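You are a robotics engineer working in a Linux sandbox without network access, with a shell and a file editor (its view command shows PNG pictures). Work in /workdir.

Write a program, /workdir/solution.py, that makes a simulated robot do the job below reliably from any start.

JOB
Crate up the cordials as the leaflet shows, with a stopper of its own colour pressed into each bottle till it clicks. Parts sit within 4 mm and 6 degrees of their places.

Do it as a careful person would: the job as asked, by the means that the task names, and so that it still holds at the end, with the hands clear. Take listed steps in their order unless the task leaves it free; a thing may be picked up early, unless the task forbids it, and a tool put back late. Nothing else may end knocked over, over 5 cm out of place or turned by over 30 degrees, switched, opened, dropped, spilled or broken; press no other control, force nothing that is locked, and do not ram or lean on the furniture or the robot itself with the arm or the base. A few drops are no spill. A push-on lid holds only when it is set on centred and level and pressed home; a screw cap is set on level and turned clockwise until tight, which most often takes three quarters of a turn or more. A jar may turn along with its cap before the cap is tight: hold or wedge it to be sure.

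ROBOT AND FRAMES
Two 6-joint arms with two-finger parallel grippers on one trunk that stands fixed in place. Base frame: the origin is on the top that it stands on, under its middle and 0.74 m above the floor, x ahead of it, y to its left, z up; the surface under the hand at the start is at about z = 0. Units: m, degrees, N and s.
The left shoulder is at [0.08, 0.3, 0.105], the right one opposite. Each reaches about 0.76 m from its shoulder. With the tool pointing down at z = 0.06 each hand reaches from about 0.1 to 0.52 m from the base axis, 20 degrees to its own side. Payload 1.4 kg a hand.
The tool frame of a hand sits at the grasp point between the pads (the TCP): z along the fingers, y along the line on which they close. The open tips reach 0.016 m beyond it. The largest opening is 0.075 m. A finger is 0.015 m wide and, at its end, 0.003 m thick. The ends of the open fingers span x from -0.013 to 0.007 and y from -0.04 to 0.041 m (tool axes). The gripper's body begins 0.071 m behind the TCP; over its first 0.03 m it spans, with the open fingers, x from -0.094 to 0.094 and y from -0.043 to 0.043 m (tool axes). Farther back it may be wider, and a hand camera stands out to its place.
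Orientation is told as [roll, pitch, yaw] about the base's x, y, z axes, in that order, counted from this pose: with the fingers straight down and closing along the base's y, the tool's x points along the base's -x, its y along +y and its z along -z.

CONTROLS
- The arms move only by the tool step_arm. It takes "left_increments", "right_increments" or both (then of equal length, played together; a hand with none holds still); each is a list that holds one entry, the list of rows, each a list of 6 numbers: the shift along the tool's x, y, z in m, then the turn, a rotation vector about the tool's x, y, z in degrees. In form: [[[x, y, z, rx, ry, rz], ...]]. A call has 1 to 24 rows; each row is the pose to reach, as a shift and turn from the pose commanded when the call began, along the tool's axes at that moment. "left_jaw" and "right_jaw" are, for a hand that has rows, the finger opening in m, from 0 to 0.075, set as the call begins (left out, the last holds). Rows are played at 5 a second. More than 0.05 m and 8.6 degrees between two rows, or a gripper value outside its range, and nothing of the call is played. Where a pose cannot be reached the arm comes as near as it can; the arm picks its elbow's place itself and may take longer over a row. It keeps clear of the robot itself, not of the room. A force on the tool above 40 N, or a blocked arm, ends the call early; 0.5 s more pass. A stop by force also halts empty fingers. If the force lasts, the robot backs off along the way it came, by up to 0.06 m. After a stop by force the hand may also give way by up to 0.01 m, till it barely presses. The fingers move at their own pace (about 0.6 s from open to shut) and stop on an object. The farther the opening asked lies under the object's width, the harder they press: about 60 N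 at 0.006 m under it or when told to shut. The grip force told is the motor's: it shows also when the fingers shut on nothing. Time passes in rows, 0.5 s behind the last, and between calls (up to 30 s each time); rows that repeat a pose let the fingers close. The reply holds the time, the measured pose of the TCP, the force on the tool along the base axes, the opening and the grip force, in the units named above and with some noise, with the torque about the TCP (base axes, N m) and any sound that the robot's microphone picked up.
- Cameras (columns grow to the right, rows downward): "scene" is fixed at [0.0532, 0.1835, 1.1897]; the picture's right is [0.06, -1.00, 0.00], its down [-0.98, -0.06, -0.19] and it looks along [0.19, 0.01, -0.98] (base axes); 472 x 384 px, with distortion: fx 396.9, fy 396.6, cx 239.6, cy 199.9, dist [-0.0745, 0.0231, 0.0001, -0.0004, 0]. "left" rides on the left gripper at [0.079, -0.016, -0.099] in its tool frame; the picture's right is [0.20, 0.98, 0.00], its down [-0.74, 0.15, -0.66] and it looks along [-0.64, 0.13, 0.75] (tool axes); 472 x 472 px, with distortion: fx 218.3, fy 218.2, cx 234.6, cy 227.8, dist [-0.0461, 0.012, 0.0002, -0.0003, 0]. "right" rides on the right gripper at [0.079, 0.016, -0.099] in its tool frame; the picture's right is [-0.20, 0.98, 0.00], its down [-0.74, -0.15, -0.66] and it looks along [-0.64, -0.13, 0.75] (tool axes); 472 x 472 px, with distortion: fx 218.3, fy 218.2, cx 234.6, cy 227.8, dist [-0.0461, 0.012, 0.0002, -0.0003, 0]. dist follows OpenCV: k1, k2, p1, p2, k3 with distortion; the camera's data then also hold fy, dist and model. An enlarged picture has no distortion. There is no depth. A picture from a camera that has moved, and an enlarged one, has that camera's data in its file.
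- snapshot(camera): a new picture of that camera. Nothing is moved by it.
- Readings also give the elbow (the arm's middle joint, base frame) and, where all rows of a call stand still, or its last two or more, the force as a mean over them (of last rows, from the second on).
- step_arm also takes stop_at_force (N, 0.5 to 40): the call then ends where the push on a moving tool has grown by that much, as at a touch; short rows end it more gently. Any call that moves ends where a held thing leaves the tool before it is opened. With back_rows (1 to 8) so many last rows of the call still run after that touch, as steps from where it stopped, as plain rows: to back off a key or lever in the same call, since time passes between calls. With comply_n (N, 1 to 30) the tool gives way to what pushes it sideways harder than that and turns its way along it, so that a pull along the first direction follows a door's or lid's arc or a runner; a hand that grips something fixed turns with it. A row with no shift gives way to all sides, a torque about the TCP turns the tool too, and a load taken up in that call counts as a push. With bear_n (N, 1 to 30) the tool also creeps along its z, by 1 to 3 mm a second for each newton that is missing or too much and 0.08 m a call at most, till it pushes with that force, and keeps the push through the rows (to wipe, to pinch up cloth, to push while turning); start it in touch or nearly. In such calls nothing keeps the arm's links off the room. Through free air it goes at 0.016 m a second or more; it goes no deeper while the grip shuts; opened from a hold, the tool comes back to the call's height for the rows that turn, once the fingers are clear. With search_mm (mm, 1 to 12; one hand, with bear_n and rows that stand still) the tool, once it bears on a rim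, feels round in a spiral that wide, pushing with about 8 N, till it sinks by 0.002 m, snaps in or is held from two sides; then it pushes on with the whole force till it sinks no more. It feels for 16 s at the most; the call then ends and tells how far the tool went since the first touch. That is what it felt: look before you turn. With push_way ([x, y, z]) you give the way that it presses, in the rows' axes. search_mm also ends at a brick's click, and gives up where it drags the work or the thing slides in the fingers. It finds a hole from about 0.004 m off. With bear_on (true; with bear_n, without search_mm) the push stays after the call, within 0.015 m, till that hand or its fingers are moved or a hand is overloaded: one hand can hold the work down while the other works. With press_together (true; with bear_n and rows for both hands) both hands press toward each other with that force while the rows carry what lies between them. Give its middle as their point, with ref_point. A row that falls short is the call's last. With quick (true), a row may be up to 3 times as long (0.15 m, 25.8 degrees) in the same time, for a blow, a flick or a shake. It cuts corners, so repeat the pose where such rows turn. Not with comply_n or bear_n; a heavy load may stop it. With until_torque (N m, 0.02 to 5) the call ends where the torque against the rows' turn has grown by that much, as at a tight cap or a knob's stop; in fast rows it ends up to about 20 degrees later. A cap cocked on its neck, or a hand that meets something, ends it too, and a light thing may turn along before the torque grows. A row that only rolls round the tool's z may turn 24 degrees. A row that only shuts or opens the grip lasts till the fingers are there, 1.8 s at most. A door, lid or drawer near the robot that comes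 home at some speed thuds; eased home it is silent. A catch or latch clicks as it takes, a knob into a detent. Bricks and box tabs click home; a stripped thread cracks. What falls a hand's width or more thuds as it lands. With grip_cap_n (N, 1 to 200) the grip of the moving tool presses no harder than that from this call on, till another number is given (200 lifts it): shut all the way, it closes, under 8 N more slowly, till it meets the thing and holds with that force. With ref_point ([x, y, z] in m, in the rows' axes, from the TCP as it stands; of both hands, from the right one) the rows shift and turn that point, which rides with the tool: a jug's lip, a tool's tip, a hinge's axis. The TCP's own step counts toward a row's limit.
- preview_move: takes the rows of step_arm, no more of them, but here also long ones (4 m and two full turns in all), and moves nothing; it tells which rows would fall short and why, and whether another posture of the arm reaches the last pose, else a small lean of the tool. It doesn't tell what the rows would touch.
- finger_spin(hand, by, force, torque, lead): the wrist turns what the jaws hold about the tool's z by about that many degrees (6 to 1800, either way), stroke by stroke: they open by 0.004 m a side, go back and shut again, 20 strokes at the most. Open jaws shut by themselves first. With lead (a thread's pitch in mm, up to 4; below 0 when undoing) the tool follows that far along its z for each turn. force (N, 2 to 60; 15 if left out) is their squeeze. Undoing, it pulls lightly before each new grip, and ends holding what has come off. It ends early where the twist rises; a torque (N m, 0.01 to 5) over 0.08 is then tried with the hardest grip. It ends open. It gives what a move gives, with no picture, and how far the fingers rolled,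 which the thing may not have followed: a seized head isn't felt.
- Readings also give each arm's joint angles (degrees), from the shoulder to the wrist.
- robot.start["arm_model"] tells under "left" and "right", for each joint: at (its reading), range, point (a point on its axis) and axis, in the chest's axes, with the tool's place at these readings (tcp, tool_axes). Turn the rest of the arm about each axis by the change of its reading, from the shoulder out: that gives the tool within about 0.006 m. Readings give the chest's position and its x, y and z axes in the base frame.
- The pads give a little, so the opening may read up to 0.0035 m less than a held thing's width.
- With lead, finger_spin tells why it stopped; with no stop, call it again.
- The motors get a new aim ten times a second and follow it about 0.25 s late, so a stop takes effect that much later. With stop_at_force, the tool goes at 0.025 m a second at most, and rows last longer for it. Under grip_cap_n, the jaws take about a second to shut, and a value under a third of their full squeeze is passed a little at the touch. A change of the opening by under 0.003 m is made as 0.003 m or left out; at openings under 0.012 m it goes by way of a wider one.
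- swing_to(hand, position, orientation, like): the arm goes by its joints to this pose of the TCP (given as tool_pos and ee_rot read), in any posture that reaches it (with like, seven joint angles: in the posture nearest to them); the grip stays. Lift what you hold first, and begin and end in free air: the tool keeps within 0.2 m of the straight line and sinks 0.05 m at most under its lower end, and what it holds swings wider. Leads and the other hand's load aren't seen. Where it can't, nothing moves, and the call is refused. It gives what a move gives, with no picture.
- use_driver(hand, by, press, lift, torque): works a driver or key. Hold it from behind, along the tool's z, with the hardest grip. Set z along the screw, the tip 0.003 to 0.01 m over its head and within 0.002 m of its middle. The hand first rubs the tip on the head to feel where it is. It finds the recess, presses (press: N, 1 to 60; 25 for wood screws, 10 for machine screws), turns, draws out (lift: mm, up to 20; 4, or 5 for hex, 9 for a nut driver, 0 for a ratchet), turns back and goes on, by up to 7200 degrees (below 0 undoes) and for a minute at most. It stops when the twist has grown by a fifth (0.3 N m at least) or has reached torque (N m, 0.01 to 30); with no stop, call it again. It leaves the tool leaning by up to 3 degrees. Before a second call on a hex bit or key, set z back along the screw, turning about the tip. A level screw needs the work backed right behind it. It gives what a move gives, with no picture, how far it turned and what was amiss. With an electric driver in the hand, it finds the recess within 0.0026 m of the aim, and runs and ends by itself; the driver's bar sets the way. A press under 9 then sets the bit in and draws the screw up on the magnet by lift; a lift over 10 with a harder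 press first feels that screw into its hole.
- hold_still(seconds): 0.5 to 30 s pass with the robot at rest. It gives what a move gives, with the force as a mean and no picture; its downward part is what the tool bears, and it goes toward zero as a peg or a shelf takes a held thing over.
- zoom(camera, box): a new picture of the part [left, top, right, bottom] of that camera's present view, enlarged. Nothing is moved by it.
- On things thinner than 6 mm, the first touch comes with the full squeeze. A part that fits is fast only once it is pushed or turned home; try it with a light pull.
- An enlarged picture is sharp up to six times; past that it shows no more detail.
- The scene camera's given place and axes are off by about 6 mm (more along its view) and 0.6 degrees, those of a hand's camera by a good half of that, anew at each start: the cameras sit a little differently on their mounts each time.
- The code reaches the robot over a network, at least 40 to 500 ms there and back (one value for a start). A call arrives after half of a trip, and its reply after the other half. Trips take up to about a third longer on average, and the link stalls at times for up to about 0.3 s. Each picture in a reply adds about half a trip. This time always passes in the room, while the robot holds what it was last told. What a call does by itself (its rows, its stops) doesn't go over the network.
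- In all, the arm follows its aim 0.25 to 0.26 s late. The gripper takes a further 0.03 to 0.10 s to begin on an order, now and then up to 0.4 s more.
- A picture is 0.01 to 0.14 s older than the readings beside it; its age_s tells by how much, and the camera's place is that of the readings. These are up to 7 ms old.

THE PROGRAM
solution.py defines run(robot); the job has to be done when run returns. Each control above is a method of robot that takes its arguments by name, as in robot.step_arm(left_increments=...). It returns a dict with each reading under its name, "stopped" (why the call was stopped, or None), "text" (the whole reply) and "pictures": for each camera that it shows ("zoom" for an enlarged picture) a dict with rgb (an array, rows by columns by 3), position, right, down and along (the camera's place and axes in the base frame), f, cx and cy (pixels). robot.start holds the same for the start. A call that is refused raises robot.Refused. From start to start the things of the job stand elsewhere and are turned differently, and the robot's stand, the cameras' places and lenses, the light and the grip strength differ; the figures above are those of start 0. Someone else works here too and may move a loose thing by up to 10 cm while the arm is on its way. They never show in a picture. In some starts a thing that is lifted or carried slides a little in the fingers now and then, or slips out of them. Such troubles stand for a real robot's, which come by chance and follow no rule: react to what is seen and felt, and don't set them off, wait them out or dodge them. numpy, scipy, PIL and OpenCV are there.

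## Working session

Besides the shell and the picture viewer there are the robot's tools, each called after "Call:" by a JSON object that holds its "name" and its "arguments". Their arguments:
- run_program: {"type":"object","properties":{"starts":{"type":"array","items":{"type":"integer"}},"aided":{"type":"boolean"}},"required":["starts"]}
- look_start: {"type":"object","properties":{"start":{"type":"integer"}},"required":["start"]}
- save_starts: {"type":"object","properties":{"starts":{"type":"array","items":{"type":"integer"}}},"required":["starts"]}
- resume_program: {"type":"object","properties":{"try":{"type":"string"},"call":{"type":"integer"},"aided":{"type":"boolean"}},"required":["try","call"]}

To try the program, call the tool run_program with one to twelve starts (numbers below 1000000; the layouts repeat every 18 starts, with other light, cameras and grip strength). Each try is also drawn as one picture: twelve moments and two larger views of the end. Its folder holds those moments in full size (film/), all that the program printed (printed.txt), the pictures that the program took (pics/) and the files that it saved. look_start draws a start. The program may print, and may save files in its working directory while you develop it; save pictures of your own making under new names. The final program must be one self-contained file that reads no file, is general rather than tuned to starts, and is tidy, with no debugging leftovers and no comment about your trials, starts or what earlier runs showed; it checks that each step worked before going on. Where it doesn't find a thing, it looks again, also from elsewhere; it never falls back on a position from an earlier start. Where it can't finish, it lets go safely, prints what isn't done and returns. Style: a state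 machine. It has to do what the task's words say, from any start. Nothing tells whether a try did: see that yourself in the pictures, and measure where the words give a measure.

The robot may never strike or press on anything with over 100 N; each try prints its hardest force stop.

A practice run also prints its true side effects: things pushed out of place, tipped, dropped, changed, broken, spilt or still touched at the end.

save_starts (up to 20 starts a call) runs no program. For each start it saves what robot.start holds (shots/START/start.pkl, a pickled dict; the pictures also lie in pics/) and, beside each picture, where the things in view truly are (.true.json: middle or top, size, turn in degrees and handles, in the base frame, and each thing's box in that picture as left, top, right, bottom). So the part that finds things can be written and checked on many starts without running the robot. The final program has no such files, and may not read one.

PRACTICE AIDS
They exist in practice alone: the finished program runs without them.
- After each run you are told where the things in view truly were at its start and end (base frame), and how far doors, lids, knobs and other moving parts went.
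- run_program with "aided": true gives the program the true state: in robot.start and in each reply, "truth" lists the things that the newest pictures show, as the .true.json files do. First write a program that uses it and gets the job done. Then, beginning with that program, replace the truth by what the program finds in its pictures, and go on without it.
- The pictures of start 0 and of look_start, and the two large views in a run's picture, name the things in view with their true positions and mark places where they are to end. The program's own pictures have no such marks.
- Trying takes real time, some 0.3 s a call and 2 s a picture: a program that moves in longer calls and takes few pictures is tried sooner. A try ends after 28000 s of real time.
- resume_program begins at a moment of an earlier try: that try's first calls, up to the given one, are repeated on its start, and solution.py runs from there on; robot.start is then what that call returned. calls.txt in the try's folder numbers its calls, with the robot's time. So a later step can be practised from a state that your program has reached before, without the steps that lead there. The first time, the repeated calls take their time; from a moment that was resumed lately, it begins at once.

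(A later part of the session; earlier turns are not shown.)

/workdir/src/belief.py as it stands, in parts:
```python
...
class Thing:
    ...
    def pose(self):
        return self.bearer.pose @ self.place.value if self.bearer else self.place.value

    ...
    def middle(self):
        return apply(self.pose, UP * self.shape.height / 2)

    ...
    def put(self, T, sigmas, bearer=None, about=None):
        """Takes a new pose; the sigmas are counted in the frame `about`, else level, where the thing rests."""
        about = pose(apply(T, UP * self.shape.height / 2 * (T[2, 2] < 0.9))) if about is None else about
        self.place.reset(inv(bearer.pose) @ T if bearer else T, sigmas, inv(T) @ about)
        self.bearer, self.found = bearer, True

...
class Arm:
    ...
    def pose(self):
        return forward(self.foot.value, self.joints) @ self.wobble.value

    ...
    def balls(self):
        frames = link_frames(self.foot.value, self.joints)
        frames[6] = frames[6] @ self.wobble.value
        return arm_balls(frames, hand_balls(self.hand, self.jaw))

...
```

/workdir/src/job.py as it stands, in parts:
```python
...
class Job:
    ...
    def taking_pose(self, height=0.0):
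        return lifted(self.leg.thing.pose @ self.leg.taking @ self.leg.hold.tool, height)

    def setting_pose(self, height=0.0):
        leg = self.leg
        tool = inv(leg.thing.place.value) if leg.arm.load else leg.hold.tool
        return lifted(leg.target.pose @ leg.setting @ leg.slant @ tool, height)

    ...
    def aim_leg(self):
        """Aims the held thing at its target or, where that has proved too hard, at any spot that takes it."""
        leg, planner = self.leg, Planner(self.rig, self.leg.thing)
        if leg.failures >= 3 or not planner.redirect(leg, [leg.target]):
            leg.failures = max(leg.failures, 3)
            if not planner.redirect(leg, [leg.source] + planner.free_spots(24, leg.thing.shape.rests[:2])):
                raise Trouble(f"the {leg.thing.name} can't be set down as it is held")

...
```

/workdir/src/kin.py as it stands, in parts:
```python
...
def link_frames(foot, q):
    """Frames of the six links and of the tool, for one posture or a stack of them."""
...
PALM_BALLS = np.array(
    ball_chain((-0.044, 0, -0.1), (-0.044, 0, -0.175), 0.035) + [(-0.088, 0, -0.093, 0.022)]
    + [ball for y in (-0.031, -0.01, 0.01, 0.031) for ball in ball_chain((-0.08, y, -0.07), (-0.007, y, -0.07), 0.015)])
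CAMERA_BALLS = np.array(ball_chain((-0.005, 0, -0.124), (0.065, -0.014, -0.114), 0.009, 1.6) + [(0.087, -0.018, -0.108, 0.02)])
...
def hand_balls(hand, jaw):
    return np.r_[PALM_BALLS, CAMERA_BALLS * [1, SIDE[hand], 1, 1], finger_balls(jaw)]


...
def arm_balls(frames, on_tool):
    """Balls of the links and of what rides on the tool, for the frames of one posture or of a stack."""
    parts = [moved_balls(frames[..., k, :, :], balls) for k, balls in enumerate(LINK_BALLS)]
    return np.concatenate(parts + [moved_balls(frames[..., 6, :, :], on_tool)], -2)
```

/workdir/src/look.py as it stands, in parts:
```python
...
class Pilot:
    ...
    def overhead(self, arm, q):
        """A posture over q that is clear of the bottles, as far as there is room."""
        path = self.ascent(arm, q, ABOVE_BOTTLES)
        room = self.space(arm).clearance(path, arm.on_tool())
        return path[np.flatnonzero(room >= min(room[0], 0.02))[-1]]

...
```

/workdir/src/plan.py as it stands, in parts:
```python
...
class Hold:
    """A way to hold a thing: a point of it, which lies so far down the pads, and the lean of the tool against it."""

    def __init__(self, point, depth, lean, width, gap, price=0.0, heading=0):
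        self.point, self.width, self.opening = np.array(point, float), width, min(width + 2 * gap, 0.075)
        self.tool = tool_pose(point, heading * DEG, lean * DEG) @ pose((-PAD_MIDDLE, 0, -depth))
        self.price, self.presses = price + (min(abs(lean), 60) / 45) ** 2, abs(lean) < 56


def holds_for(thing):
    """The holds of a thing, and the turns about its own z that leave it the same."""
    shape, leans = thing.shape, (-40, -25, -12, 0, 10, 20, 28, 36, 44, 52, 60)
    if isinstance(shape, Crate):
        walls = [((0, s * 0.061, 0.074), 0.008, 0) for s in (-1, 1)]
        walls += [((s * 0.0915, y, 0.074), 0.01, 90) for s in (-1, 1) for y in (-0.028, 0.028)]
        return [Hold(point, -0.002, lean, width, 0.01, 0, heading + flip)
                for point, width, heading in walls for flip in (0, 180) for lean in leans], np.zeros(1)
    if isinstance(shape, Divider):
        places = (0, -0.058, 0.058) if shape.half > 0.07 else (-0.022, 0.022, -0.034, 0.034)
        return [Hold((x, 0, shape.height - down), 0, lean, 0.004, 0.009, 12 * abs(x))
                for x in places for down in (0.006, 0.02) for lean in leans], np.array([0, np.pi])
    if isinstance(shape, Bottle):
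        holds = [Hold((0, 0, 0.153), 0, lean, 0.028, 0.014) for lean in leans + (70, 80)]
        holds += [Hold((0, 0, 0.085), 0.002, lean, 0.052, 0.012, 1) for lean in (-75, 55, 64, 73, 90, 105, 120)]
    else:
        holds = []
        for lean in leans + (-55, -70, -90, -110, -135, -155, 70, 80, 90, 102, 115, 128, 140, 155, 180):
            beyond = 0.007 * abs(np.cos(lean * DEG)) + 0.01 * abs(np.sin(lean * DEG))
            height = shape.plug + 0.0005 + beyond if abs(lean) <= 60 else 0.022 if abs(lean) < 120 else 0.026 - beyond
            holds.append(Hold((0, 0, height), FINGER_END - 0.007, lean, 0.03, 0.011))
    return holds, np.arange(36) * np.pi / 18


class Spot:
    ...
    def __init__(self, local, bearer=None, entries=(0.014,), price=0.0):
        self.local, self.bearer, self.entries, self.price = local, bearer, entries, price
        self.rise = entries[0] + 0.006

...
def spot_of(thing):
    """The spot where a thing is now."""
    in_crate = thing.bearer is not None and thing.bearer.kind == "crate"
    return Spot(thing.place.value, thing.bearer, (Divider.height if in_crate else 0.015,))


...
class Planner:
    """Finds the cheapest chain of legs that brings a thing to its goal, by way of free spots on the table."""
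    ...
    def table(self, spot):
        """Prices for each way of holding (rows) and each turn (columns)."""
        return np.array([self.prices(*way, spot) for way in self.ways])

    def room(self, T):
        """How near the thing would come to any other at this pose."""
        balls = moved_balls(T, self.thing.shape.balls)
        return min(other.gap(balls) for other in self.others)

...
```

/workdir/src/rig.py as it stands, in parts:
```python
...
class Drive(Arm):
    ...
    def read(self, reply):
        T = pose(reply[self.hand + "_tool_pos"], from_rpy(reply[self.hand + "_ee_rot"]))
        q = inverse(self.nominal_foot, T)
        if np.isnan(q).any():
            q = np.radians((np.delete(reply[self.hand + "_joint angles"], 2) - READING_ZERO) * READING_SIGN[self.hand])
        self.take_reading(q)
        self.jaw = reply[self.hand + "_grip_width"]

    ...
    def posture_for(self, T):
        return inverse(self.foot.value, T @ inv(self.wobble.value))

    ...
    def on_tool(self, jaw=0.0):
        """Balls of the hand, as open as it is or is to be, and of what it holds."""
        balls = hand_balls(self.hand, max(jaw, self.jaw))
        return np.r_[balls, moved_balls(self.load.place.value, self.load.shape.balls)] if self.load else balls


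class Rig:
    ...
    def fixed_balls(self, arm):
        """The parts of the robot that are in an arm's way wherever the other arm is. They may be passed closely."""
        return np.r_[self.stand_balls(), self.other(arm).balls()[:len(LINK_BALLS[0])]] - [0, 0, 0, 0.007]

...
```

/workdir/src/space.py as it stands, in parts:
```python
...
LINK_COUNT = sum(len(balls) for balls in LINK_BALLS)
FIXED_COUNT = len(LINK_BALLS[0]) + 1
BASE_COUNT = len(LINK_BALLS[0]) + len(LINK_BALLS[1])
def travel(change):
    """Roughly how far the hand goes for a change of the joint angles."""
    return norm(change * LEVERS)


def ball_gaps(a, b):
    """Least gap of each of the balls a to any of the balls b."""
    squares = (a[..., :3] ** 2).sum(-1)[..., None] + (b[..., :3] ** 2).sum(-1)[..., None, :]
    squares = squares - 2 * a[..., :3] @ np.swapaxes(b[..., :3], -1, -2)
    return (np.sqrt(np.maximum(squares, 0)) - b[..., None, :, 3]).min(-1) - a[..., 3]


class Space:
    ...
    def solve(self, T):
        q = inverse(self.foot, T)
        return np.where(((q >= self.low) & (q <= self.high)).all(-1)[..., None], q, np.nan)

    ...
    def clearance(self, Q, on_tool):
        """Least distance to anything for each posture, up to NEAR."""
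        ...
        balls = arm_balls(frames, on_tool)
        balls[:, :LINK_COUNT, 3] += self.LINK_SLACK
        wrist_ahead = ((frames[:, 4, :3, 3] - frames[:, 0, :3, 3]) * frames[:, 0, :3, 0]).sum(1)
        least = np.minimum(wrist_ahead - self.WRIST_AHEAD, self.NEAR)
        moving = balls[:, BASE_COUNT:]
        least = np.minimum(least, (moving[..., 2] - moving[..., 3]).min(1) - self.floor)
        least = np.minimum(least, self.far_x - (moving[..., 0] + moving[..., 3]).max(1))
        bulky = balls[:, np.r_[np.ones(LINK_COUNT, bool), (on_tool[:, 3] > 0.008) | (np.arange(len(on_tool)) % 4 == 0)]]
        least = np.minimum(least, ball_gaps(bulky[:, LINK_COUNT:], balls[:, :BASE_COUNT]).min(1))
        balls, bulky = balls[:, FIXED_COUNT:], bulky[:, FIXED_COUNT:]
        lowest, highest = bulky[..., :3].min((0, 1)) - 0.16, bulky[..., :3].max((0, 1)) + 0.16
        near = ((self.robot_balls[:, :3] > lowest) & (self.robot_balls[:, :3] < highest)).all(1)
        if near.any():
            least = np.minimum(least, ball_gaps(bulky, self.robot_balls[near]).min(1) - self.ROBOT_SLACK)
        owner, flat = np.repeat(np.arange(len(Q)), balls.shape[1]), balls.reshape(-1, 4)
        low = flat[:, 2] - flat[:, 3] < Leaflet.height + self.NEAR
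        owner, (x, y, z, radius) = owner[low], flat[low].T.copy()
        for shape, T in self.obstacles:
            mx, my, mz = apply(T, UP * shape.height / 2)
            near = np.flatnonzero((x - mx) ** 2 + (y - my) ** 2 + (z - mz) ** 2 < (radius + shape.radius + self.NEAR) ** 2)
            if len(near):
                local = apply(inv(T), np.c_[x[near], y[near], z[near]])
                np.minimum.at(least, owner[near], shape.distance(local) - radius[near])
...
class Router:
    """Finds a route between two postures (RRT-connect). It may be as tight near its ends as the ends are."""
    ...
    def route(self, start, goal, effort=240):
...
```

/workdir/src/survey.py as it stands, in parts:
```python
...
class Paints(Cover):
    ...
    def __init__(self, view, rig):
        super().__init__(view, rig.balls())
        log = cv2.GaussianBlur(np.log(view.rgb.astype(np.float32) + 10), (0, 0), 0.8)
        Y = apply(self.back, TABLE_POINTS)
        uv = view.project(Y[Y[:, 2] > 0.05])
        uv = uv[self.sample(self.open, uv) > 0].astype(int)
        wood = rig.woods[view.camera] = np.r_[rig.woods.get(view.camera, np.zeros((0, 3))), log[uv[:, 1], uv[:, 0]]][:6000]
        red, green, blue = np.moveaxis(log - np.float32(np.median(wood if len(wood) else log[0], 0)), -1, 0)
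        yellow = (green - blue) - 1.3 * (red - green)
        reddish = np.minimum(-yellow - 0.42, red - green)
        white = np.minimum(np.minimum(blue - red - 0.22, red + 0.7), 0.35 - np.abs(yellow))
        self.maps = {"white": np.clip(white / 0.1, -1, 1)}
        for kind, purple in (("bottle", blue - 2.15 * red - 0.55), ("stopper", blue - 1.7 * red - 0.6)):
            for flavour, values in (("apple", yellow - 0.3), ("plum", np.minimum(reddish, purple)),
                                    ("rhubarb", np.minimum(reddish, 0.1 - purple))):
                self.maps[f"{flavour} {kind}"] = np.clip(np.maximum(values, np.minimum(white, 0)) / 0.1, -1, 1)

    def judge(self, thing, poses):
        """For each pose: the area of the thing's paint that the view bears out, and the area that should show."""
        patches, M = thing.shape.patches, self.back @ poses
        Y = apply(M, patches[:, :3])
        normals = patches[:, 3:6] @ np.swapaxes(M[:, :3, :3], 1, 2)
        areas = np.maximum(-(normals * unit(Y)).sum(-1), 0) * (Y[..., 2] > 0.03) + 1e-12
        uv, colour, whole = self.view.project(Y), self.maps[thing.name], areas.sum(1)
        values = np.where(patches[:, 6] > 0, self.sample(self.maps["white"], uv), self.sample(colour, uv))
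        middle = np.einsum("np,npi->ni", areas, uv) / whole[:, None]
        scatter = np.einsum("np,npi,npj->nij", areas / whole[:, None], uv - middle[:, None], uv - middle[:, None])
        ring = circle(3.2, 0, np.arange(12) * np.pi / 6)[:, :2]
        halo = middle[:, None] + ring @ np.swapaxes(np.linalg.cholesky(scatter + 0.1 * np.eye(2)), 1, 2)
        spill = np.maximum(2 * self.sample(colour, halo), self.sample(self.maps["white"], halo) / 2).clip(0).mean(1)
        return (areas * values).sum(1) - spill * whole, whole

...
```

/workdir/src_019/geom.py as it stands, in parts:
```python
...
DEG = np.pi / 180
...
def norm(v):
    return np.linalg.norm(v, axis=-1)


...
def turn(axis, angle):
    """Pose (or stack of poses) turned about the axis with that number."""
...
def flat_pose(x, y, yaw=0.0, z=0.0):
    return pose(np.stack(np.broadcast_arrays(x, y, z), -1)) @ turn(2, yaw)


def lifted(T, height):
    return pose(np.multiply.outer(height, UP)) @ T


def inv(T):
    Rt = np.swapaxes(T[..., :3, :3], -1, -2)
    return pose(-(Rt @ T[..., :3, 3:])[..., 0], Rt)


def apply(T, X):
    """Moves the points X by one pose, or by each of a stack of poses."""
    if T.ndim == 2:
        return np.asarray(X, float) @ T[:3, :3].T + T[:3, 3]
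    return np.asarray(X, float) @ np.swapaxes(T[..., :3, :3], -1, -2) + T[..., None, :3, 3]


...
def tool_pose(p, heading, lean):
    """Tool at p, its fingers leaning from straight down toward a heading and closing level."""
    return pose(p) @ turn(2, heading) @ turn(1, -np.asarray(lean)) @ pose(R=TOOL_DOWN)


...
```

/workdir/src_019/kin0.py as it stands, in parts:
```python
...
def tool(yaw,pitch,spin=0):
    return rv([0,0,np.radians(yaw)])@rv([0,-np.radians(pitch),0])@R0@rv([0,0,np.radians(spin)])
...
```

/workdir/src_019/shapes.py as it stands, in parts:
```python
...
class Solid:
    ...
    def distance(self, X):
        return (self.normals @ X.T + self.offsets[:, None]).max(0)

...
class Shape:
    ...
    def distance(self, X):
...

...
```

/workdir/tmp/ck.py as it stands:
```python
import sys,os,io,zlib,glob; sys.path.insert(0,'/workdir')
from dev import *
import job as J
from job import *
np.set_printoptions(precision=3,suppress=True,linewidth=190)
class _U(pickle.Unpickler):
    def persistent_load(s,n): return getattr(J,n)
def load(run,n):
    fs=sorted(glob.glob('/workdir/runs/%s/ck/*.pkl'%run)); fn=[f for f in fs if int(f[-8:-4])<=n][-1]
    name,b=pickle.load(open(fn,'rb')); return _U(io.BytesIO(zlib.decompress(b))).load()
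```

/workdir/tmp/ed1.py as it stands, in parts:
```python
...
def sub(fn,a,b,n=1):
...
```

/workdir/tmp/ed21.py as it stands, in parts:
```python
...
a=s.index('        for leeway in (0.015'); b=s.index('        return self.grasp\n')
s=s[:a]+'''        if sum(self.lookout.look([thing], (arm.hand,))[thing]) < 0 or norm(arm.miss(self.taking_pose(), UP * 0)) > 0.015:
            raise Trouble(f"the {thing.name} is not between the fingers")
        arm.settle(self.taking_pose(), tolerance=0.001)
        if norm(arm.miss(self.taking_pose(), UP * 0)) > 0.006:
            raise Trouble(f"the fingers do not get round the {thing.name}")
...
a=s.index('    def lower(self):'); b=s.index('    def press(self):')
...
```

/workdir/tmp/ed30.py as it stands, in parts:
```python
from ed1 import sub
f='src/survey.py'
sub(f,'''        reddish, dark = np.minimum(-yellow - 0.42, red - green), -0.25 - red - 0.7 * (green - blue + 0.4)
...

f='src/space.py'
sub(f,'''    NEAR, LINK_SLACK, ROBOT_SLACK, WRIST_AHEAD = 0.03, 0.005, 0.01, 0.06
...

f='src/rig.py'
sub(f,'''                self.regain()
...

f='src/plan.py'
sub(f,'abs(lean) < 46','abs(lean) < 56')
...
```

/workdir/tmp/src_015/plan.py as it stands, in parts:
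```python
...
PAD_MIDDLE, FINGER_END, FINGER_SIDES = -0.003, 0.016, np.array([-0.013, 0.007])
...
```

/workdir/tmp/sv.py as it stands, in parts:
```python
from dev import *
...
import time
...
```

```bash
cd /workdir && cat > tmp/ed31.py <<'E'
from ed1 import sub
f='src/survey.py'
s=open(f).read(); a=s.index('        reddish = np.minimum(-yellow'); b=s.index('    def judge(self')
s=s[:a]+'''        reddish = np.minimum(-yellow - 0.42, red - green) + 0.35 * np.maximum(red, 0)
        dark, purple = -0.53 - red + 0.7 * (blue - green), blue - 1.7 * red - 0.6
        white = np.minimum(np.minimum(blue - red - 0.22, red + 0.7), 0.35 - np.abs(yellow))
        tests = {"apple bottle": [yellow - 0.3], "apple stopper": [yellow - 0.3],
                 "plum bottle": [reddish, dark], "plum stopper": [reddish, dark, purple + 0.1],
                 "rhubarb bottle": [reddish, 0.12 - dark], "white": [white],
                 "rhubarb stopper": [reddish, np.maximum(0.12 - dark, 0), 0.1 - purple]}
        self.maps = {name: np.clip(np.maximum(np.min(values, 0), np.minimum(white, 0)) / 0.1, -1, 1)
                     for name, values in tests.items()}

'''+s[b:]; open(f,'w').write(s)
E
./py tmp/ed31.py && ./py tmp/sv.py > tmp/sv_new.txt 2>&1; cut -c1-200 tmp/sv_new.txt | sed 's/leaf.*//' | grep -v "\[\] $"; ./py tmp/t4.py
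```

```text
1 3.5s ['apple bottle e78 tilt 87/0 az -25/-126', 'MISS plum stopper'] 
2 3.9s ['rhubarb bottle e30 tilt 89/90 az -149/115'] 
3 3.7s ['apple stopper e9 tilt 86/90 az 175/98', 'apple stopper e15 tilt 61/0 az 117/-19'] 
4 3.5s ['MISS apple stopper', 'apple stopper e5 tilt 69/90 az -177/91'] 
5 3.3s ['MISS block', 'MISS plum stopper', 'MISS rhubarb stopper'] 
6 3.4s ['MISS plum stopper'] 
7 3.6s ['rhubarb stopper e18 tilt 91/64 az -172/-83'] 
8 3.5s ['MISS apple stopper'] 
9 3.9s ['MISS plum bottle'] 
10 3.5s ['MISS block', 'plum stopper e469 tilt 0/0 az 101/21'] 
12 3.5s ['long divider e95 tilt 0/0 az 129/-125', 'short divider e55 tilt 0/0 az -34/-125', 'MISS plum bottle', 'plum stopper e3 tilt 88/64 az 15/30'] 
14 3.8s ['plum stopper e15 tilt 91/64 az -179/87'] 
15 3.5s ['MISS block', 'plum stopper e26 tilt 92/0 az 180/35', 'MISS apple stopper', 'MISS rhubarb stopper'] 
17 3.7s ['apple stopper e7 tilt 0/64 az -68/-72'] 
maxrss 286
019_start43 [122.8 282.9  15.1] axis [-0.9 -0.4 -0.1] feet [array([ 40.3, 289.3,  -1.1]), array([  34.8, -314.3,    1. ])]
   ('left', -110, array([-3.7, -4.5, -7.2]), array([ -7. ,  -5. ,  51.9, -22.8,   8.2,  38.4]), np.int64(13))
   ('left', -90, array([-11. , -10.3, -10.8]), array([-33.7,   1.8,  51. , -17.8,  23.2,  68. ]), np.int64(14))
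   ('right', -90, array([-11. ,  -0.8,  -0.6]), array([ 72.7,  55.1, -30.5, -59.6,  23.2, -53.2]), np.int64(5))
   ('left', -70, array([-15. , -14.6, -14.9]), array([-54.3,  11.6,  51.2, -13.9,  31.3,  86.5]), np.int64(14))
   ('right', -70, array([-15. ,  -9.7,  -9.5]), array([  76.2,   41.9,    4.7, -101.9,    8.8,  -63.1]), np.int64(6))
   ('left', -135, array([-16.5, -15. ,  -9.9]), array([ 18.3,  15.5,  44.2, -20. , -10.8,  -1.2]), np.int64(9))
   ('right', 90, array([-16.3, -10.3, -17.4]), array([  76.7,   41.9,   13.1, -110.6,   30.6,  114.7]), np.int64(2))
   ('right', -55, array([-17.9, -13.1, -17.3]), array([  80.6,   42. ,   19.9, -131.4,   -5.4,  -70.3]), np.int64(7))
  min price inf
019_start43 [109.4 276.9  13.4] axis [0.9 0.4 0.2] feet [array([ 39.7, 289.2,  -1.2]), array([  35.5, -314.4,    1.6])]
   ('left', 60, array([ 2.6,  2.2, -1.2]), array([  2.4,  -7. ,  51.8, -24.2,   2.5,  26.3]), np.int64(12))
   ('left', 52, array([-3.7, -1.5, -0.1]), array([ 11.1,  -0.7,  50. , -23.7,  -4.5,  12.5]), np.int64(11))
   ('left', 70, array([-6.4, -8. , -9.2]), array([-17. ,  -3.1,  51.1, -20.4,  15. ,  53.8]), np.int64(13))
   ('right', 80, array([-10. ,  -3.7,  -5.8]), array([ 72.1,  59.7, -39.8, -51.9,  26.6, -47.5]), np.int64(6))
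   ('left', 80, array([-10. ,  -9.2, -10.2]), array([-29.7,   2.3,  50.1, -17.2,  21.9,  69.1]), np.int64(13))
   ('right', 90, array([-10.7,  -9.4, -10.6]), array([ 74.2,  50.2, -20.8, -69. ,  17.7, -52. ]), np.int64(6))
   ('left', 44, array([-12.3,  -2.4,   2.4]), array([ 12.4,   8.4,  46.5, -21.4,  -5.5,  10.7]), np.int64(11))
   ('left', 90, array([-13.7,  -7. ,  -9.5]), array([-40.7,  12.1,  48. , -13.2,  26.8,  82.4]), np.int64(14))
  min price inf
019_start44 [ 125.7 -187.7   14.4] axis [-0. -0. -1.] feet [array([ 62.7, 293.8,   0.9]), array([  59.8, -302.5,   -2.5])]
   ('right', -155, array([4.2, 4.8, 5.7]), array([ 65.9, -43.8,  65. , -38.8, -12.2, -36.1]), np.int64(20))
   ('left', -135, array([ 4. , 14.5, 27. ]), array([-72.9,  30. ,  10.5, -74.4, -35.2, -36.7]), np.int64(17))
   ('right', 155, array([ 3.6, 12.3, 22.8]), array([ 27.1,   3.2,  47.6, -27.1,  16.2, -35.9]), np.int64(32))
   ('left', -155, array([ 3.5,  5. , 12.4]), array([-77.6,  41.9, -17.3, -39.8, -23.6, -50.5]), np.int64(17))
   ('left', 155, array([ 3.1,  6.4, 29.4]), array([-68.8,  41.6,  -8.1, -40.5, -27.4, 109.1]), np.int64(6))
   ('right', 180, array([ 2.6, 13.1, 25.2]), array([ 48.3, -15.9,  53.5, -34.5,   2.1, -30.2]), np.int64(26))
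   ('left', 180, array([ 2.5, 13. , 21.9]), array([-76.4,  55.2, -40.4, -14.3,  -3.6,  84.5]), np.int64(7))
   ('right', -135, array([ 0.2, -4.2, -8.6]), array([ 15.5, -22.4,  62.3, -23.8,  43.7, 107.6]), np.int64(14))
  min price 2.004922017740879
019_start41 [136.5 344.8  13.1] axis [-0.2  0.9  0.5] feet [array([ 47.4, 308.7,  -2.7]), array([  68.8, -296.3,   -4. ])]
   ('left', 60, array([-0. ,  2.7,  3.4]), array([ 39.3,  -6. ,  48.7, -17. ,   7.1,  79.9]), np.int64(15))
   ('left', -55, array([-0.2,  2.8,  3.3]), array([ 18.1,  -6.2,  48.7, -16.8,  -7.2, -81.1]), np.int64(13))
   ('left', 52, array([-0.4,  3. ,  3.7]), array([ 46.8,  -4. ,  48.6, -17.6,   2.7,  73.2]), np.int64(14))
   ('left', 44, array([-1.2,  3.4,  4.1]), array([ 53.9,  -0.8,  48.4, -17.9,  -1.5,  67. ]), np.int64(15))
   ('left', -40, array([-1.6,  3. ,  3.3]), array([ 33. ,  -6. ,  48.4, -14.6, -15.6, -94.6]), np.int64(14))
   ('left', 36, array([-2. ,  3.9,  4.4]), array([ 60.2,   3.4,  48.1, -18. ,  -5.4,  61.3]), np.int64(15))
   ('left', -25, array([-3. ,  3.3,  2.8]), array([  47.1,   -1.1,   47.7,  -11.3,  -22.9, -108.6]), np.int64(12))
   ('left', 70, array([-3.6,  1.7,  2.5]), array([ 27.8,  -6.5,  49.2, -16.1,  12. ,  90.2]), np.int64(14))
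  min price inf
```

```bash
cd /workdir && cat > tmp/t11.py <<'E'
from ck import *
np.set_printoptions(precision=1,suppress=True,linewidth=220)
def terms(sp,Q,on_tool):
    frames=link_frames(sp.foot,Q); balls=arm_balls(frames,on_tool); balls[:,:LINK_COUNT,3]+=sp.LINK_SLACK; o={}
    o['wrist']=((frames[:,4,:3,3]-frames[:,0,:3,3])*frames[:,0,:3,0]).sum(1).min()-sp.WRIST_AHEAD
    m=balls[:,BASE_COUNT:]; o['floor']=(m[...,2]-m[...,3]).min()
    g=ball_gaps(balls[:,LINK_COUNT:],balls[:,:BASE_COUNT]); o['own%d'%g.min(0).argmin()]=g.min()
    g=ball_gaps(balls[:,FIXED_COUNT:],sp.robot_balls); o['rob%d'%(g.min(0).argmin()-LINK_COUNT+FIXED_COUNT)]=g.min()-sp.ROBOT_SLACK
    f=balls[:,FIXED_COUNT:].reshape(-1,4)
    for sh,T in sp.obstacles:
        d=(sh.distance(apply(inv(T),f[:,:3]))-f[:,3]).min(); n=type(sh).__name__; o[n]=min(o.get(n,1),d)
    return {k:round(float(v)*1e3,1) for k,v in o.items() if v<.012}
def why(pl,spot,top=4):
    out=[]
    for arm,hold in pl.ways:
        space=pl.spaces[arm]; tools=spot.pose@turn(2,pl.spins)@hold.tool
        Q=space.solve(lifted(tools[:,None],np.array([0,.3,1])*max(spot.rise,HOVER))); ok=~np.isnan(Q).any((1,2))
        if ok.any():
            hb=hand_balls(arm.hand,hold.opening); room=space.clearance(Q[ok].reshape(-1,6),hb).reshape(-1,3); k=room.min(1).argmax()
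            out.append((room.min(1).max(),arm.hand,round(np.arctan2(hold.tool[0,2],-hold.tool[2,2])/DEG),room[k]*1e3,Q[ok][k,0]/DEG,terms(space,Q[ok][k],hb)))
    for o in sorted(out,key=lambda o:-o[0])[:top]: print('  ',o[1:])
if __name__=='__main__':
  print(len(PALM_BALLS),len(CAMERA_BALLS))
  for run,n,name,xy in (('019_start43',1125,'plum stopper',(.123,.283)),('019_start43',860,'plum stopper',(.123,.283)),('019_start41',870,'apple stopper',(.136,.345))):
    j=load(run,n); t=min([t for t in j.rig.things if t.name==name],key=lambda t:norm(t.middle[:2]-xy)); t.found=True
    print(run,t.middle*1e3,'axis',t.pose[:3,2],'feet',[a.foot.value[:3,3]*1e3 for a in j.rig.arms.values()])
    pl=Planner(j.rig,t); why(pl,spot_of(t)); print('  min price',pl.table(spot_of(t)).min())
E
sed -i 's/^    name,b=pickle.load(open(fn,.rb.)); return _U(io.BytesIO(zlib.decompress(b))).load()/    name,b=pickle.load(open(fn,"rb")); j=_U(io.BytesIO(zlib.decompress(b))).load()\n    for t in j.rig.things: t.__dict__.setdefault("seated",False); t.__dict__.setdefault("failed_ways",[])\n    if j.leg: j.leg.__dict__.setdefault("slant",np.eye(4))\n    return j/' tmp/ck.py; ./py tmp/t11.py; ./lg 019_start41 840 1000 | grep -v "fit \|glide" | head -50
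```

```text
28 8
019_start43 [122.8 282.9  15.1] axis [-0.9 -0.4 -0.1] feet [array([ 40.3, 289.3,  -1.1]), array([  34.8, -314.3,    1. ])]
   ('left', -110, array([-3.7, -4.5, -7.2]), array([ -7. ,  -5. ,  51.9, -22.8,   8.2,  38.4]), {'floor': -3.7, 'own64': -7.2, 'Block': 1.8, 'Divider': 2.6, 'Bottle': 11.2, 'Stopper': 11.1})
   ('left', -90, array([-11. , -10.3, -10.8]), array([-33.7,   1.8,  51. , -17.8,  23.2,  68. ]), {'floor': -11.0, 'own64': -10.8, 'Block': 5.4})
   ('right', -90, array([-11. ,  -0.8,  -0.6]), array([ 72.7,  55.1, -30.5, -59.6,  23.2, -53.2]), {'floor': -11.0, 'rob70': -0.8, 'Block': 5.4})
   ('left', -70, array([-15. , -14.6, -14.9]), array([-54.3,  11.6,  51.2, -13.9,  31.3,  86.5]), {'floor': -15.0, 'own64': -14.9, 'rob35': -0.8, 'Block': 7.9})
  min price inf
019_start43 [109.4 276.9  13.4] axis [0.9 0.4 0.2] feet [array([ 39.7, 289.2,  -1.2]), array([  35.5, -314.4,    1.6])]
   ('left', 60, array([ 2.6,  2.2, -1.2]), array([  2.4,  -7. ,  51.8, -24.2,   2.5,  26.3]), {'floor': 2.6, 'own64': -1.2, 'Block': 7.3})
   ('left', 52, array([-3.7, -1.5, -0.1]), array([ 11.1,  -0.7,  50. , -23.7,  -4.5,  12.5]), {'floor': 6.8, 'own35': -3.7, 'Crate': 11.6, 'Block': 1.1})
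   ('left', 70, array([-6.4, -8. , -9.2]), array([-17. ,  -3.1,  51.1, -20.4,  15. ,  53.8]), {'floor': -6.3, 'own64': -9.2, 'Block': 5.5})
   ('right', 80, array([-10. ,  -3.7,  -5.8]), array([ 72.1,  59.7, -39.8, -51.9,  26.6, -47.5]), {'floor': -10.0, 'rob59': -6.7, 'Block': 6.2})
  min price inf
019_start41 [136.5 344.8  13.1] axis [-0.2  0.9  0.5] feet [array([ 47.4, 308.7,  -2.7]), array([  68.8, -296.3,   -4. ])]
   ('left', 60, array([-0. ,  2.7,  3.4]), array([ 39.3,  -6. ,  48.7, -17. ,   7.1,  79.9]), {'floor': -0.0, 'own70': 2.7})
   ('left', -55, array([-0.2,  2.8,  3.3]), array([ 18.1,  -6.2,  48.7, -16.8,  -7.2, -81.1]), {'floor': -0.2, 'own110': 2.8})
   ('left', 52, array([-0.4,  3. ,  3.7]), array([ 46.8,  -4. ,  48.6, -17.6,   2.7,  73.2]), {'floor': -0.4, 'own70': 3.0})
   ('left', 44, array([-1.2,  3.4,  4.1]), array([ 53.9,  -0.8,  48.4, -17.9,  -1.5,  67. ]), {'floor': -1.2, 'own70': 3.4, 'rob60': 9.6})
  min price inf
 843 GRASP
 844 LIFT
 847 CARRY
 849 go left [-21. 4. -11. -14. -14. -30.] miss [-1. -2.2 -0.5]
 849 ALIGN
 857 BETTER plum bottle [ 4. -4.5 -0.3 -1.8 -1.2 0. ] err[-16.3 12.1 -0.2] tilt 0.8/0
 862 LOWER
 868 PRESS
 871 TEXT heard: snap
 871 RELEASE
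 874 VERIFY
 876 CHOOSE
 876 LOST apple stopper [136.5 344.8 13.1]
 876 TROUBLE no way to bring a apple stopper to its place
 876 RECOVER
 876 SEARCH
 900 FOUND apple stopper right [134.8 349.5 14.5] err[-20.2 8.5 -0.5] tilt 0.0/0
 906 CHOOSE
 906 APPROACH apple stopper [135.1 349.6 14.5] left lean -40 [ 0. 0. 27.3] price 7.8 to [405.5 168.8 158.4]
 907 go right [ 54. -2. 1. -55. -21. -11.] miss [ 1.2 -2.4 -0.3]
 909 go left [34. 8. 32. -2. -4. 5.] miss [-0.2 0.5 0.4]
 912 go left [34. 12. 34. -6. -4. 5.] miss [-0.5 0.7 -0.3]
 912 REACH
 916 GRASP
 917 LIFT
 920 CARRY
 922 go left [ 0. 16. -12. -8. -39. 98.] miss [2.1 3.1 0.7]
 922 ALIGN
 934 LOWER
 940 PRESS
 951 TEXT heard: snap
 951 RELEASE
 954 VERIFY
 957 CHOOSE
 957 INSPECT
 959 go left [ 15. -15. -25. -15. 0. 0.] miss [-0.6 -0.6 3.5]
 960 go right [-15. -15. -25. -15. 0. 0.] miss [2.4 3.3 2. ]
 961 REPORT
```

```bash
cd /workdir && cat > tmp/ed32.py <<'E'
from ed1 import sub
f='src/plan.py'
sub(f,'''    def __init__(self, point, depth, lean, width, gap, price=0.0, heading=0):''','''    def __init__(self, point, depth, lean, width, gap, price=0.0, heading=0, roll=0):''')
sub(f,'''        self.tool = tool_pose(point, heading * DEG, lean * DEG) @ pose((-PAD_MIDDLE, 0, -depth))
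''','''        self.tool = tool_pose(point, heading * DEG, lean * DEG) @ turn(0, roll * DEG) @ pose((-PAD_MIDDLE, 0, -depth))
''')
sub(f,'''        holds = []
        for lean in leans + (-55''','''        holds = [Hold((0, 0, 0.0145), FINGER_END - 0.007, 0, 0.029, 0.01, 4, roll=roll) for roll in (-90, 90)]
        for lean in leans + (-55''')
sub(f,'(-55, -70, -90, -110, -135, -155,','(-55, -70, -90, -110, -122, -135, -155,')
E
./py tmp/ed32.py; ./py tmp/t11.py; cat > tmp/t12.py <<'E'
from t11 import *
# share of lying/upside-down stopper poses near the left foot, in an empty world, that can be taken
j=load('019_start43',1125); t=min([t for t in j.rig.things if t.name=='plum stopper'],key=lambda t:norm(t.middle[:2]-(.123,.283))); foot=j.rig.arms['left'].foot.value[:3,3]
for o in j.rig.things: o.found = o is t or o.kind=='leaflet'
for r in (.075,.09,.11,.14):
    s=''
    for k,rest in enumerate(t.shape.rests):
        n=0;ok=0
        for az in (-40,0,40):
            for yaw in range(0,360,45) if k in(1,2) else (0,):
                t.put(flat_pose(foot[0]+r*np.cos(az*DEG),foot[1]+r*np.sin(az*DEG),yaw*DEG)@rest,0); pl=Planner(j.rig,t); n+=1; ok+=np.isfinite(pl.table(spot_of(t))).any()
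        s+=' rest%d %d/%d'%(k,ok,n)
    print(r,s,flush=True)
E
./py tmp/t12.py
```

```text
28 8
019_start43 [122.8 282.9  15.1] axis [-0.9 -0.4 -0.1] feet [array([ 40.3, 289.3,  -1.1]), array([  34.8, -314.3,    1. ])]
   ('left', -122, array([-3.2, -1.4, -0.1]), array([ 12.3,   1.2,  49.4, -23.8,  -5. ,  11.8]), {'floor': 5.8, 'own35': -3.2, 'Crate': 7.0, 'Block': -1.7})
   ('left', -110, array([-3.7, -4.5, -7.2]), array([ -7. ,  -5. ,  51.9, -22.8,   8.2,  38.4]), {'floor': -3.7, 'own64': -7.2, 'Block': 1.8, 'Divider': 2.6, 'Bottle': 11.2, 'Stopper': 11.1})
   ('left', -90, array([-11. , -10.3, -10.8]), array([-33.7,   1.8,  51. , -17.8,  23.2,  68. ]), {'floor': -11.0, 'own64': -10.8, 'Block': 5.4})
   ('right', -90, array([-11. ,  -0.8,  -0.6]), array([ 72.7,  55.1, -30.5, -59.6,  23.2, -53.2]), {'floor': -11.0, 'rob70': -0.8, 'Block': 5.4})
  min price inf
019_start43 [109.4 276.9  13.4] axis [0.9 0.4 0.2] feet [array([ 39.7, 289.2,  -1.2]), array([  35.5, -314.4,    1.6])]
   ('left', 60, array([ 2.6,  2.2, -1.2]), array([  2.4,  -7. ,  51.8, -24.2,   2.5,  26.3]), {'floor': 2.6, 'own64': -1.2, 'Block': 7.3})
   ('left', 52, array([-3.7, -1.5, -0.1]), array([ 11.1,  -0.7,  50. , -23.7,  -4.5,  12.5]), {'floor': 6.8, 'own35': -3.7, 'Crate': 11.6, 'Block': 1.1})
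   ('left', 70, array([-6.4, -8. , -9.2]), array([-17. ,  -3.1,  51.1, -20.4,  15. ,  53.8]), {'floor': -6.3, 'own64': -9.2, 'Block': 5.5})
   ('right', 80, array([-10. ,  -3.7,  -5.8]), array([ 72.1,  59.7, -39.8, -51.9,  26.6, -47.5]), {'floor': -10.0, 'rob59': -6.7, 'Block': 6.2})
  min price inf
019_start41 [136.5 344.8  13.1] axis [-0.2  0.9  0.5] feet [array([ 47.4, 308.7,  -2.7]), array([  68.8, -296.3,   -4. ])]
   ('left', 60, array([-0. ,  2.7,  3.4]), array([ 39.3,  -6. ,  48.7, -17. ,   7.1,  79.9]), {'floor': -0.0, 'own70': 2.7})
   ('left', -55, array([-0.2,  2.8,  3.3]), array([ 18.1,  -6.2,  48.7, -16.8,  -7.2, -81.1]), {'floor': -0.2, 'own110': 2.8})
   ('left', 52, array([-0.4,  3. ,  3.7]), array([ 46.8,  -4. ,  48.6, -17.6,   2.7,  73.2]), {'floor': -0.4, 'own70': 3.0})
   ('left', 44, array([-1.2,  3.4,  4.1]), array([ 53.9,  -0.8,  48.4, -17.9,  -1.5,  67. ]), {'floor': -1.2, 'own70': 3.4, 'rob60': 9.6})
  min price inf
0.075  rest0 0/3 rest1 2/24 rest2 4/24 rest3 0/3
0.09  rest0 2/3 rest1 9/24 rest2 9/24 rest3 2/3
0.11  rest0 3/3 rest1 20/24 rest2 21/24 rest3 3/3
0.14  rest0 3/3 rest1 24/24 rest2 24/24 rest3 3/3
```

```bash
cd /workdir && cat > tmp/ed33.py <<'E'
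from ed1 import sub
f='src/space.py'
sub(f,'''        least = np.minimum(least, ball_gaps(bulky[:, LINK_COUNT:], balls[:, :BASE_COUNT]).min(1))
''','''        to_robot = ball_gaps(bulky[:, LINK_COUNT:], balls[:, :BASE_COUNT]).min(1)
''')
sub(f,'''            least = np.minimum(least, ball_gaps(bulky, self.robot_balls[near]).min(1) - self.ROBOT_SLACK)
''','''            to_robot = np.minimum(to_robot, ball_gaps(bulky, self.robot_balls[near]).min(1) - self.ROBOT_SLACK)
        least = np.minimum(least, np.maximum(to_robot, to_robot / 4 + 0.003))  # the slack may be used up at need
''')
f='src/rig.py'
sub(f,''' They may be passed closely."""''','"""')
sub(f,' - [0, 0, 0, 0.007]','')
f='src/plan.py'
sub(f,'''        holds = [Hold((0, 0, 0.0145), FINGER_END - 0.007, 0, 0.029, 0.01, 4, roll=roll) for roll in (-90, 90)]
''','''        holds = [Hold((0, 0, 0.0145), FINGER_END - 0.007, 0, 0.029, 0.007, 4, roll=roll) for roll in (-90, 90)]
''')
E
./py tmp/ed33.py; ./py tmp/t11.py | grep -v "^   "; ./py tmp/t12.py; grep -h "TRUTH NEW" runs/01[6-9]*/log.txt | grep -v "divider\|crate" | awk '{print}' | head -40
```

```text
28 8
019_start43 [122.8 282.9  15.1] axis [-0.9 -0.4 -0.1] feet [array([ 40.3, 289.3,  -1.1]), array([  34.8, -314.3,    1. ])]
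  min price inf
019_start43 [109.4 276.9  13.4] axis [0.9 0.4 0.2] feet [array([ 39.7, 289.2,  -1.2]), array([  35.5, -314.4,    1.6])]
  min price 2.727553166807521
019_start41 [136.5 344.8  13.1] axis [-0.2  0.9  0.5] feet [array([ 47.4, 308.7,  -2.7]), array([  68.8, -296.3,   -4. ])]
  min price 3.256092150084475
0.075  rest0 2/3 rest1 8/24 rest2 6/24 rest3 2/3
0.09  rest0 3/3 rest1 13/24 rest2 10/24 rest3 2/3
0.11  rest0 3/3 rest1 24/24 rest2 24/24 rest3 3/3
0.14  rest0 3/3 rest1 24/24 rest2 24/24 rest3 3/3
  94  160s TRUTH NEW stopper block [239.  16.   9.] -88.0 0
 776 1280s TRUTH NEW stopper block [245.   2.   9.] -90.0 0
  82  164s TRUTH NEW stopper block [263. -44.   9.] -88.0 0
 505  892s TRUTH NEW leaflet [627. 275. 133.] -91.0 0
 677 1175s TRUTH NEW leaflet [636. 520. 133.] -90.0 0
 367  647s TRUTH NEW leaflet [363. 347. 133.] -41.0 0
 325  584s TRUTH NEW stopper block [245. 100.   9.] -90.0 0
 324  715s TRUTH NEW stopper block [245. 100.   9.] -90.0 0
 324  715s TRUTH NEW leaflet [621. 455. 133.] -82.0 0
 192  412s TRUTH NEW leaflet [656. 425. 133.] -86.0 0
 247  516s TRUTH NEW stopper block [231. 120.   9.] -91.0 0
 299  563s TRUTH NEW stopper block [250. 220.   9.] -91.0 0
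 585 1041s TRUTH NEW purple stopper [129. 286.  15.] -63.0 90
  75  191s TRUTH NEW stopper block [ 315. -180.    9.] -45.0 0
 284  600s TRUTH NEW leaflet [363. 347. 133.] -41.0 0
 574 1152s TRUTH NEW yellow stopper [ 127. -180.   15.] 21.0 180
 171  382s TRUTH NEW stopper block [245. 200.   9.] -90.0 0
 622 1114s TRUTH NEW leaflet [638. 532. 133.] -89.0 0
 126  294s TRUTH NEW leaflet [646. 217. 133.] -90.0 0
 143  330s TRUTH NEW stopper block [ 245. -100.    9.] -90.0 0
  85  192s TRUTH NEW stopper block [239.  16.   9.] -88.0 0
 449  897s TRUTH NEW leaflet [634. 333. 133.] -96.0 0
  86  181s TRUTH NEW stopper block [ 245. -200.    9.] -90.0 0
 203  441s TRUTH NEW stopper block [ 245. -100.    9.] -90.0 0
 367  728s TRUTH NEW leaflet [614. 152. 133.] -84.0 0
 126  267s TRUTH NEW stopper block [263. -44.   9.] -88.0 0
 559 1113s TRUTH NEW leaflet [627. 275. 133.] -91.0 0
```

```bash
cd /workdir && ls runs/019_start43 | head -20; ./lg 019_start43 572 592 | cut -c1-170; ./lg 019_start44 562 576 | cut -c1-170
```

```text
calls.txt
ck
film
film.png
log.txt
marks.pkl
pics
printed.txt
rec.pkl
solution.py
verd.pkl
 573 glide l miss [ 0. -0.4 0.9] push 0.0 F [-4. 0. -3.] jaw 51.9 tilt 0.3
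 573 VERIFY
 576 fit left stopper n55 s0.65 err[-19.8 -15.6 -0.1] tilt 0.6/0
 576 fit right stopper n26 s0.69 err[-20.3 -15.9 -0.1] tilt 0.4/0
 576 fit scene stopper n14 s0.63 err[-19.8 -15.8 -0.1] tilt 0.4/0
 576 CHOOSE
 576 APPROACH plum stopper [160.4 301.7 14.4] left lean 0 [ 0. 0. 22.5] price 3.6 to [144.4 -87.6 0. ]
 577 go left [ 13. -40. 21. -4. 0. 26.] miss [0.4 0.2 0.9]
 578 fit scene 0.62 0.44 0.29 0.30 0.34 0.34 0.33 0.14 0.26 0.41 0.60 0.65 0.25 0.40 0.52 0.13
 579 fit left 0.39 0.62 0.32 0.15 0.36 0.23 0.36 0.56 0.59 0.49 0.46 0.43
 580 go left [ 13. -24. 47. -22. 0. 26.] miss [-1.5 -0.9 1.9]
 580 REACH
 582 fit left stopper n64 s0.70 err[-18.9 -10.9 -0.6] tilt 0.0/0
 582 fit scene stopper n17 s0.59 err[-18.8 -10.9 -0.6] tilt 0.0/0
 583 glide l miss [-0.3 0.2 -0.3] push 0.0 F [ 0. -1. 1.] jaw 51.9 tilt 0.3
 584 glide l miss [-0.3 1.1 0.1] push 0.0 F [-0. -1. 2.] jaw 51.9 tilt 0.4
 585 TRUTH NEW purple stopper [129. 286. 15.] -63.0 90
 585 fit left stopper n67 s0.01 err[31.2 15.1 -0.6] tilt 0.0/90
 585 NEG plum stopper left seen 1.00 match -1.00 n67 s0.01 err[31.2 15.1 -0.6] tilt 0.0/90
 585 TROUBLE the plum stopper is not between the fingers
 585 RECOVER
 587 CHOOSE
 587 APPROACH plum stopper [160.2 301.1 14.4] left lean -12 [ 0. 0. 24.4] price 3.6 to [225.9 452.8 0. ]
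 588 go right [ 83. 10. -18. -31. -7. -9.] miss [3.2 0.4 1.3]
 589 go left [ 17. -40. 21. -4. -4. 21.] miss [ 0.3 -0.8 0.1]
 590 fit scene 0.60 0.45 0.30 0.35 0.36 0.33 0.34 0.20 0.21 0.36 0.00 0.65 0.24 0.36 0.53 0.17
 590 NEG plum stopper scene seen 1.00 match -0.74 n12 s0.00 err[31.2 15.1 -0.6] tilt 0.0/90
 563 go right [-15. 20. -38. -8. 39. 52.] miss [-1. 2.7 0.7]
 565 go left [-80. 4. 19. -59. -6. -7.] miss [ 5.2 -0.4 0.8]
 566 fit scene 0.63 0.55 0.40 0.29 0.40 0.37 0.40 0.35 0.41 0.44 0.39 0.52 0.79 0.51
 567 fit left 0.52 0.48 0.58 0.57 0.43
 568 go left [-81. 7. 26. -68. -6. -7.] miss [-0.9 1.5 0.7]
 568 REACH
 570 fit left stopper n73 s0.73 err[ 0.6 -6.8 -0.5] tilt 0.0/0
 570 fit scene stopper n27 s0.69 err[ 1.2 -6.7 -0.5] tilt 0.0/0
 571 glide l miss [-2.8 -0.9 -0.2] push 0.0 F [-0. 2. -1.] jaw 51.8 tilt 0.3
 572 glide l miss [-1.5 -0.3 0.2] push 0.0 F [-0. -0. -1.] jaw 51.8 tilt 0.3
 573 glide l miss [ 0.3 0.9 -0.2] push 0.0 F [-1. 0. 1.] jaw 51.8 tilt 0.2
 574 TRUTH NEW yellow stopper [ 127. -180. 15.] 21.0 180
 574 fit left stopper n72 s0.10 err[-11.8 78.3 -0.5] tilt 0.0/180
 574 NEG apple stopper left seen 1.00 match -0.43 n72 s0.10 err[-11.8 78.3 -0.5] tilt 0.0/180
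 574 TROUBLE the apple stopper is not between the fingers
 574 RECOVER
 576 CHOOSE
 576 APPROACH apple stopper [ 115.2 -101.7 14.5] left lean 36 [ 0. 0. 27.] price 0.7 to [425.4 -22. 157.2]
```

```bash
cd /workdir && ./lg 019_start45 66 170 | grep -v "fit \|glide\|THING" | cut -c1-150 | head -60; ls runs/019_start45/ck | head -8; cat > tmp/t13.py <<'E'
from ck import *
import time
np.set_printoptions(precision=1,suppress=True,linewidth=220)
for run,n in (('019_start45',84),('019_start45',158),('019_start36',492)):
    j=load(run,n); leg,arm=j.leg,j.leg.arm; print(run,n,arm.load and arm.load.name)
    if arm.load:
        j.aim_leg(); P=j.pilot.space(arm).solve(j.setting_pose(leg.target.rise+np.array([.012,.006,0]))); q=P[np.isnan(P[:,0]).argmin()]
    else:
        q=j.pilot.overhead(arm,arm.posture_for(j.taking_pose(HOVER)))
    sp=j.pilot.space(arm); print(arm.joints/DEG,q/DEG,sp.clearance(np.array([arm.joints,q]),arm.on_tool())*1e3,'line',sp.clearance(np.linspace(arm.joints,q,14),arm.on_tool())*1e3)
    up=arm.load.place.value[:3,:3]@arm.load.pose[2,:3] if arm.load else None
    for u in (up,None):
      for margin,eff in ((.025,60),(.014,300),(.008,300)):
        t=time.time(); r=[Router(sp,arm.on_tool(),j.rig.rng,u,margin).route(arm.joints,q,eff) for _ in range(4)]
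        print('  ',u is not None,margin,[p is not None and round(travel(np.diff(p,axis=0)).sum(),2) for p in r],'%.1fs'%((time.time()-t)/4))
E
./py tmp/t13.py
```

```text
 67 go left [ 21. 46. -41. -4. 26. -91.] miss [-0.9 -1.5 -0.5]
 67 REACH
 76 GRASP
 77 LIFT
 81 CARRY
 84 TROUBLE the left arm finds no free way
 84 RECOVER
 84 LIFT
 88 CARRY
 89 TROUBLE the left arm finds no free way
 89 RECOVER
 89 LIFT
 93 CARRY
 94 TROUBLE the left arm finds no free way
 94 RECOVER
 94 LIFT
 98 CARRY
 99 go left [ 21. 46. -40. -5. 26. -91.] miss [ 0.3 -2.7 1.4]
 99 ALIGN
 110 LOWER
 117 RELEASE
 120 VERIFY
 122 CHOOSE
 122 TROUBLE no way to bring a long divider to its place
 122 RECOVER
 122 SEARCH
 134 CHOOSE
 134 APPROACH long divider [464.2 504.9 54.2] left lean -25 [-58. 0. 80.] price 7.2 to [361.1 195.1 7.5]
 136 go right [ 44. 7. -28. -8. 28. -4.] miss [ 2.1 -1.6 2.1]
 139 go left [ 21. 36. -46. -5. 26. -91.] miss [ 2.5 -6.4 2.1]
 142 go left [ 21. 47. -42. -3. 26. -91.] miss [ 0.3 -0.2 0.6]
 142 REACH
 151 GRASP
 152 LIFT
 156 CARRY
 158 TROUBLE the left arm finds no free way
 158 RECOVER
 158 LIFT
 162 CARRY
 170 go left [ -9. 6. 6. -19. -25. 106.] miss [ 0.5 3.3 -1.2]
 170 ALIGN
0004.pkl
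0062.pkl
0084.pkl
0089.pkl
0094.pkl
0122.pkl
0134.pkl
0158.pkl
019_start45 84 long divider
[ 20.7  45.5 -38.6  -6.3  25.7 -90.9] [ -9.4   6.4   6.1 -18.4 -25.  105.9] [13.4 18. ] line [13.4 12.4  9.3 -3.7  1.3 11.3 21.1  7.6 -3.  -2.9 -0.8  9.6 18.3 18. ]
   True 0.025 [False, False, False, False] 0.3s
   True 0.014 [False, False, False, False] 1.2s
   True 0.008 [False, False, False, np.float64(2.4)] 1.1s
   False 0.025 [False, False, np.float64(1.49), False] 0.3s
   False 0.014 [np.float64(0.94), np.float64(1.19), np.float64(1.39), np.float64(1.27)] 0.4s
   False 0.008 [np.float64(1.13), np.float64(1.3), np.float64(1.46), np.float64(1.13)] 0.3s
019_start45 158 long divider
[ 20.5  45.8 -38.5  -6.1  25.7 -90.9] [ -9.5   6.3   6.6 -18.8 -24.4 105.7] [13.4 18. ] line [13.4 12.5  8.1 -2.1 -0.5 10.9 22.7  8.2 -6.  -5.3  0.2  9.9 19.2 18. ]
   True 0.025 [False, False, False, False] 0.3s
   True 0.014 [False, np.float64(2.5), False, False] 1.1s
   True 0.008 [np.float64(3.2), np.float64(2.48), np.float64(2.82), np.float64(1.93)] 1.1s
   False 0.025 [np.float64(1.93), False, False, np.float64(1.14)] 0.2s
   False 0.014 [np.float64(1.81), np.float64(1.32), np.float64(1.03), np.float64(1.18)] 0.4s
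   False 0.008 [np.float64(1.21), np.float64(1.35), np.float64(1.65), np.float64(0.92)] 0.3s
019_start36 492 apple bottle
[-54.7  -1.1   8.6 -42.5  -0.1   1.6] [  8.3   5.8 -19.6 -11.2 -25.8 -42. ] [26.7  9.9] line [ 26.7  15.3  21.7  30.   28.1  29.4  30.   19.8   4.7  -9.4 -28.3 -31.1 -14.    9.9]
   True 0.025 [False, False, False, False] 0.2s
   True 0.014 [np.float64(0.98), np.float64(1.29), np.float64(1.18), np.float64(0.87)] 0.6s
   True 0.008 [np.float64(0.9), np.float64(0.89), np.float64(1.07), np.float64(1.14)] 0.4s
   False 0.025 [False, False, False, np.float64(1.24)] 0.2s
   False 0.014 [np.float64(1.5), np.float64(1.63), False, False] 0.9s
   False 0.008 [np.float64(1.09), np.float64(1.31), np.float64(1.11), np.float64(1.4)] 0.4s
```

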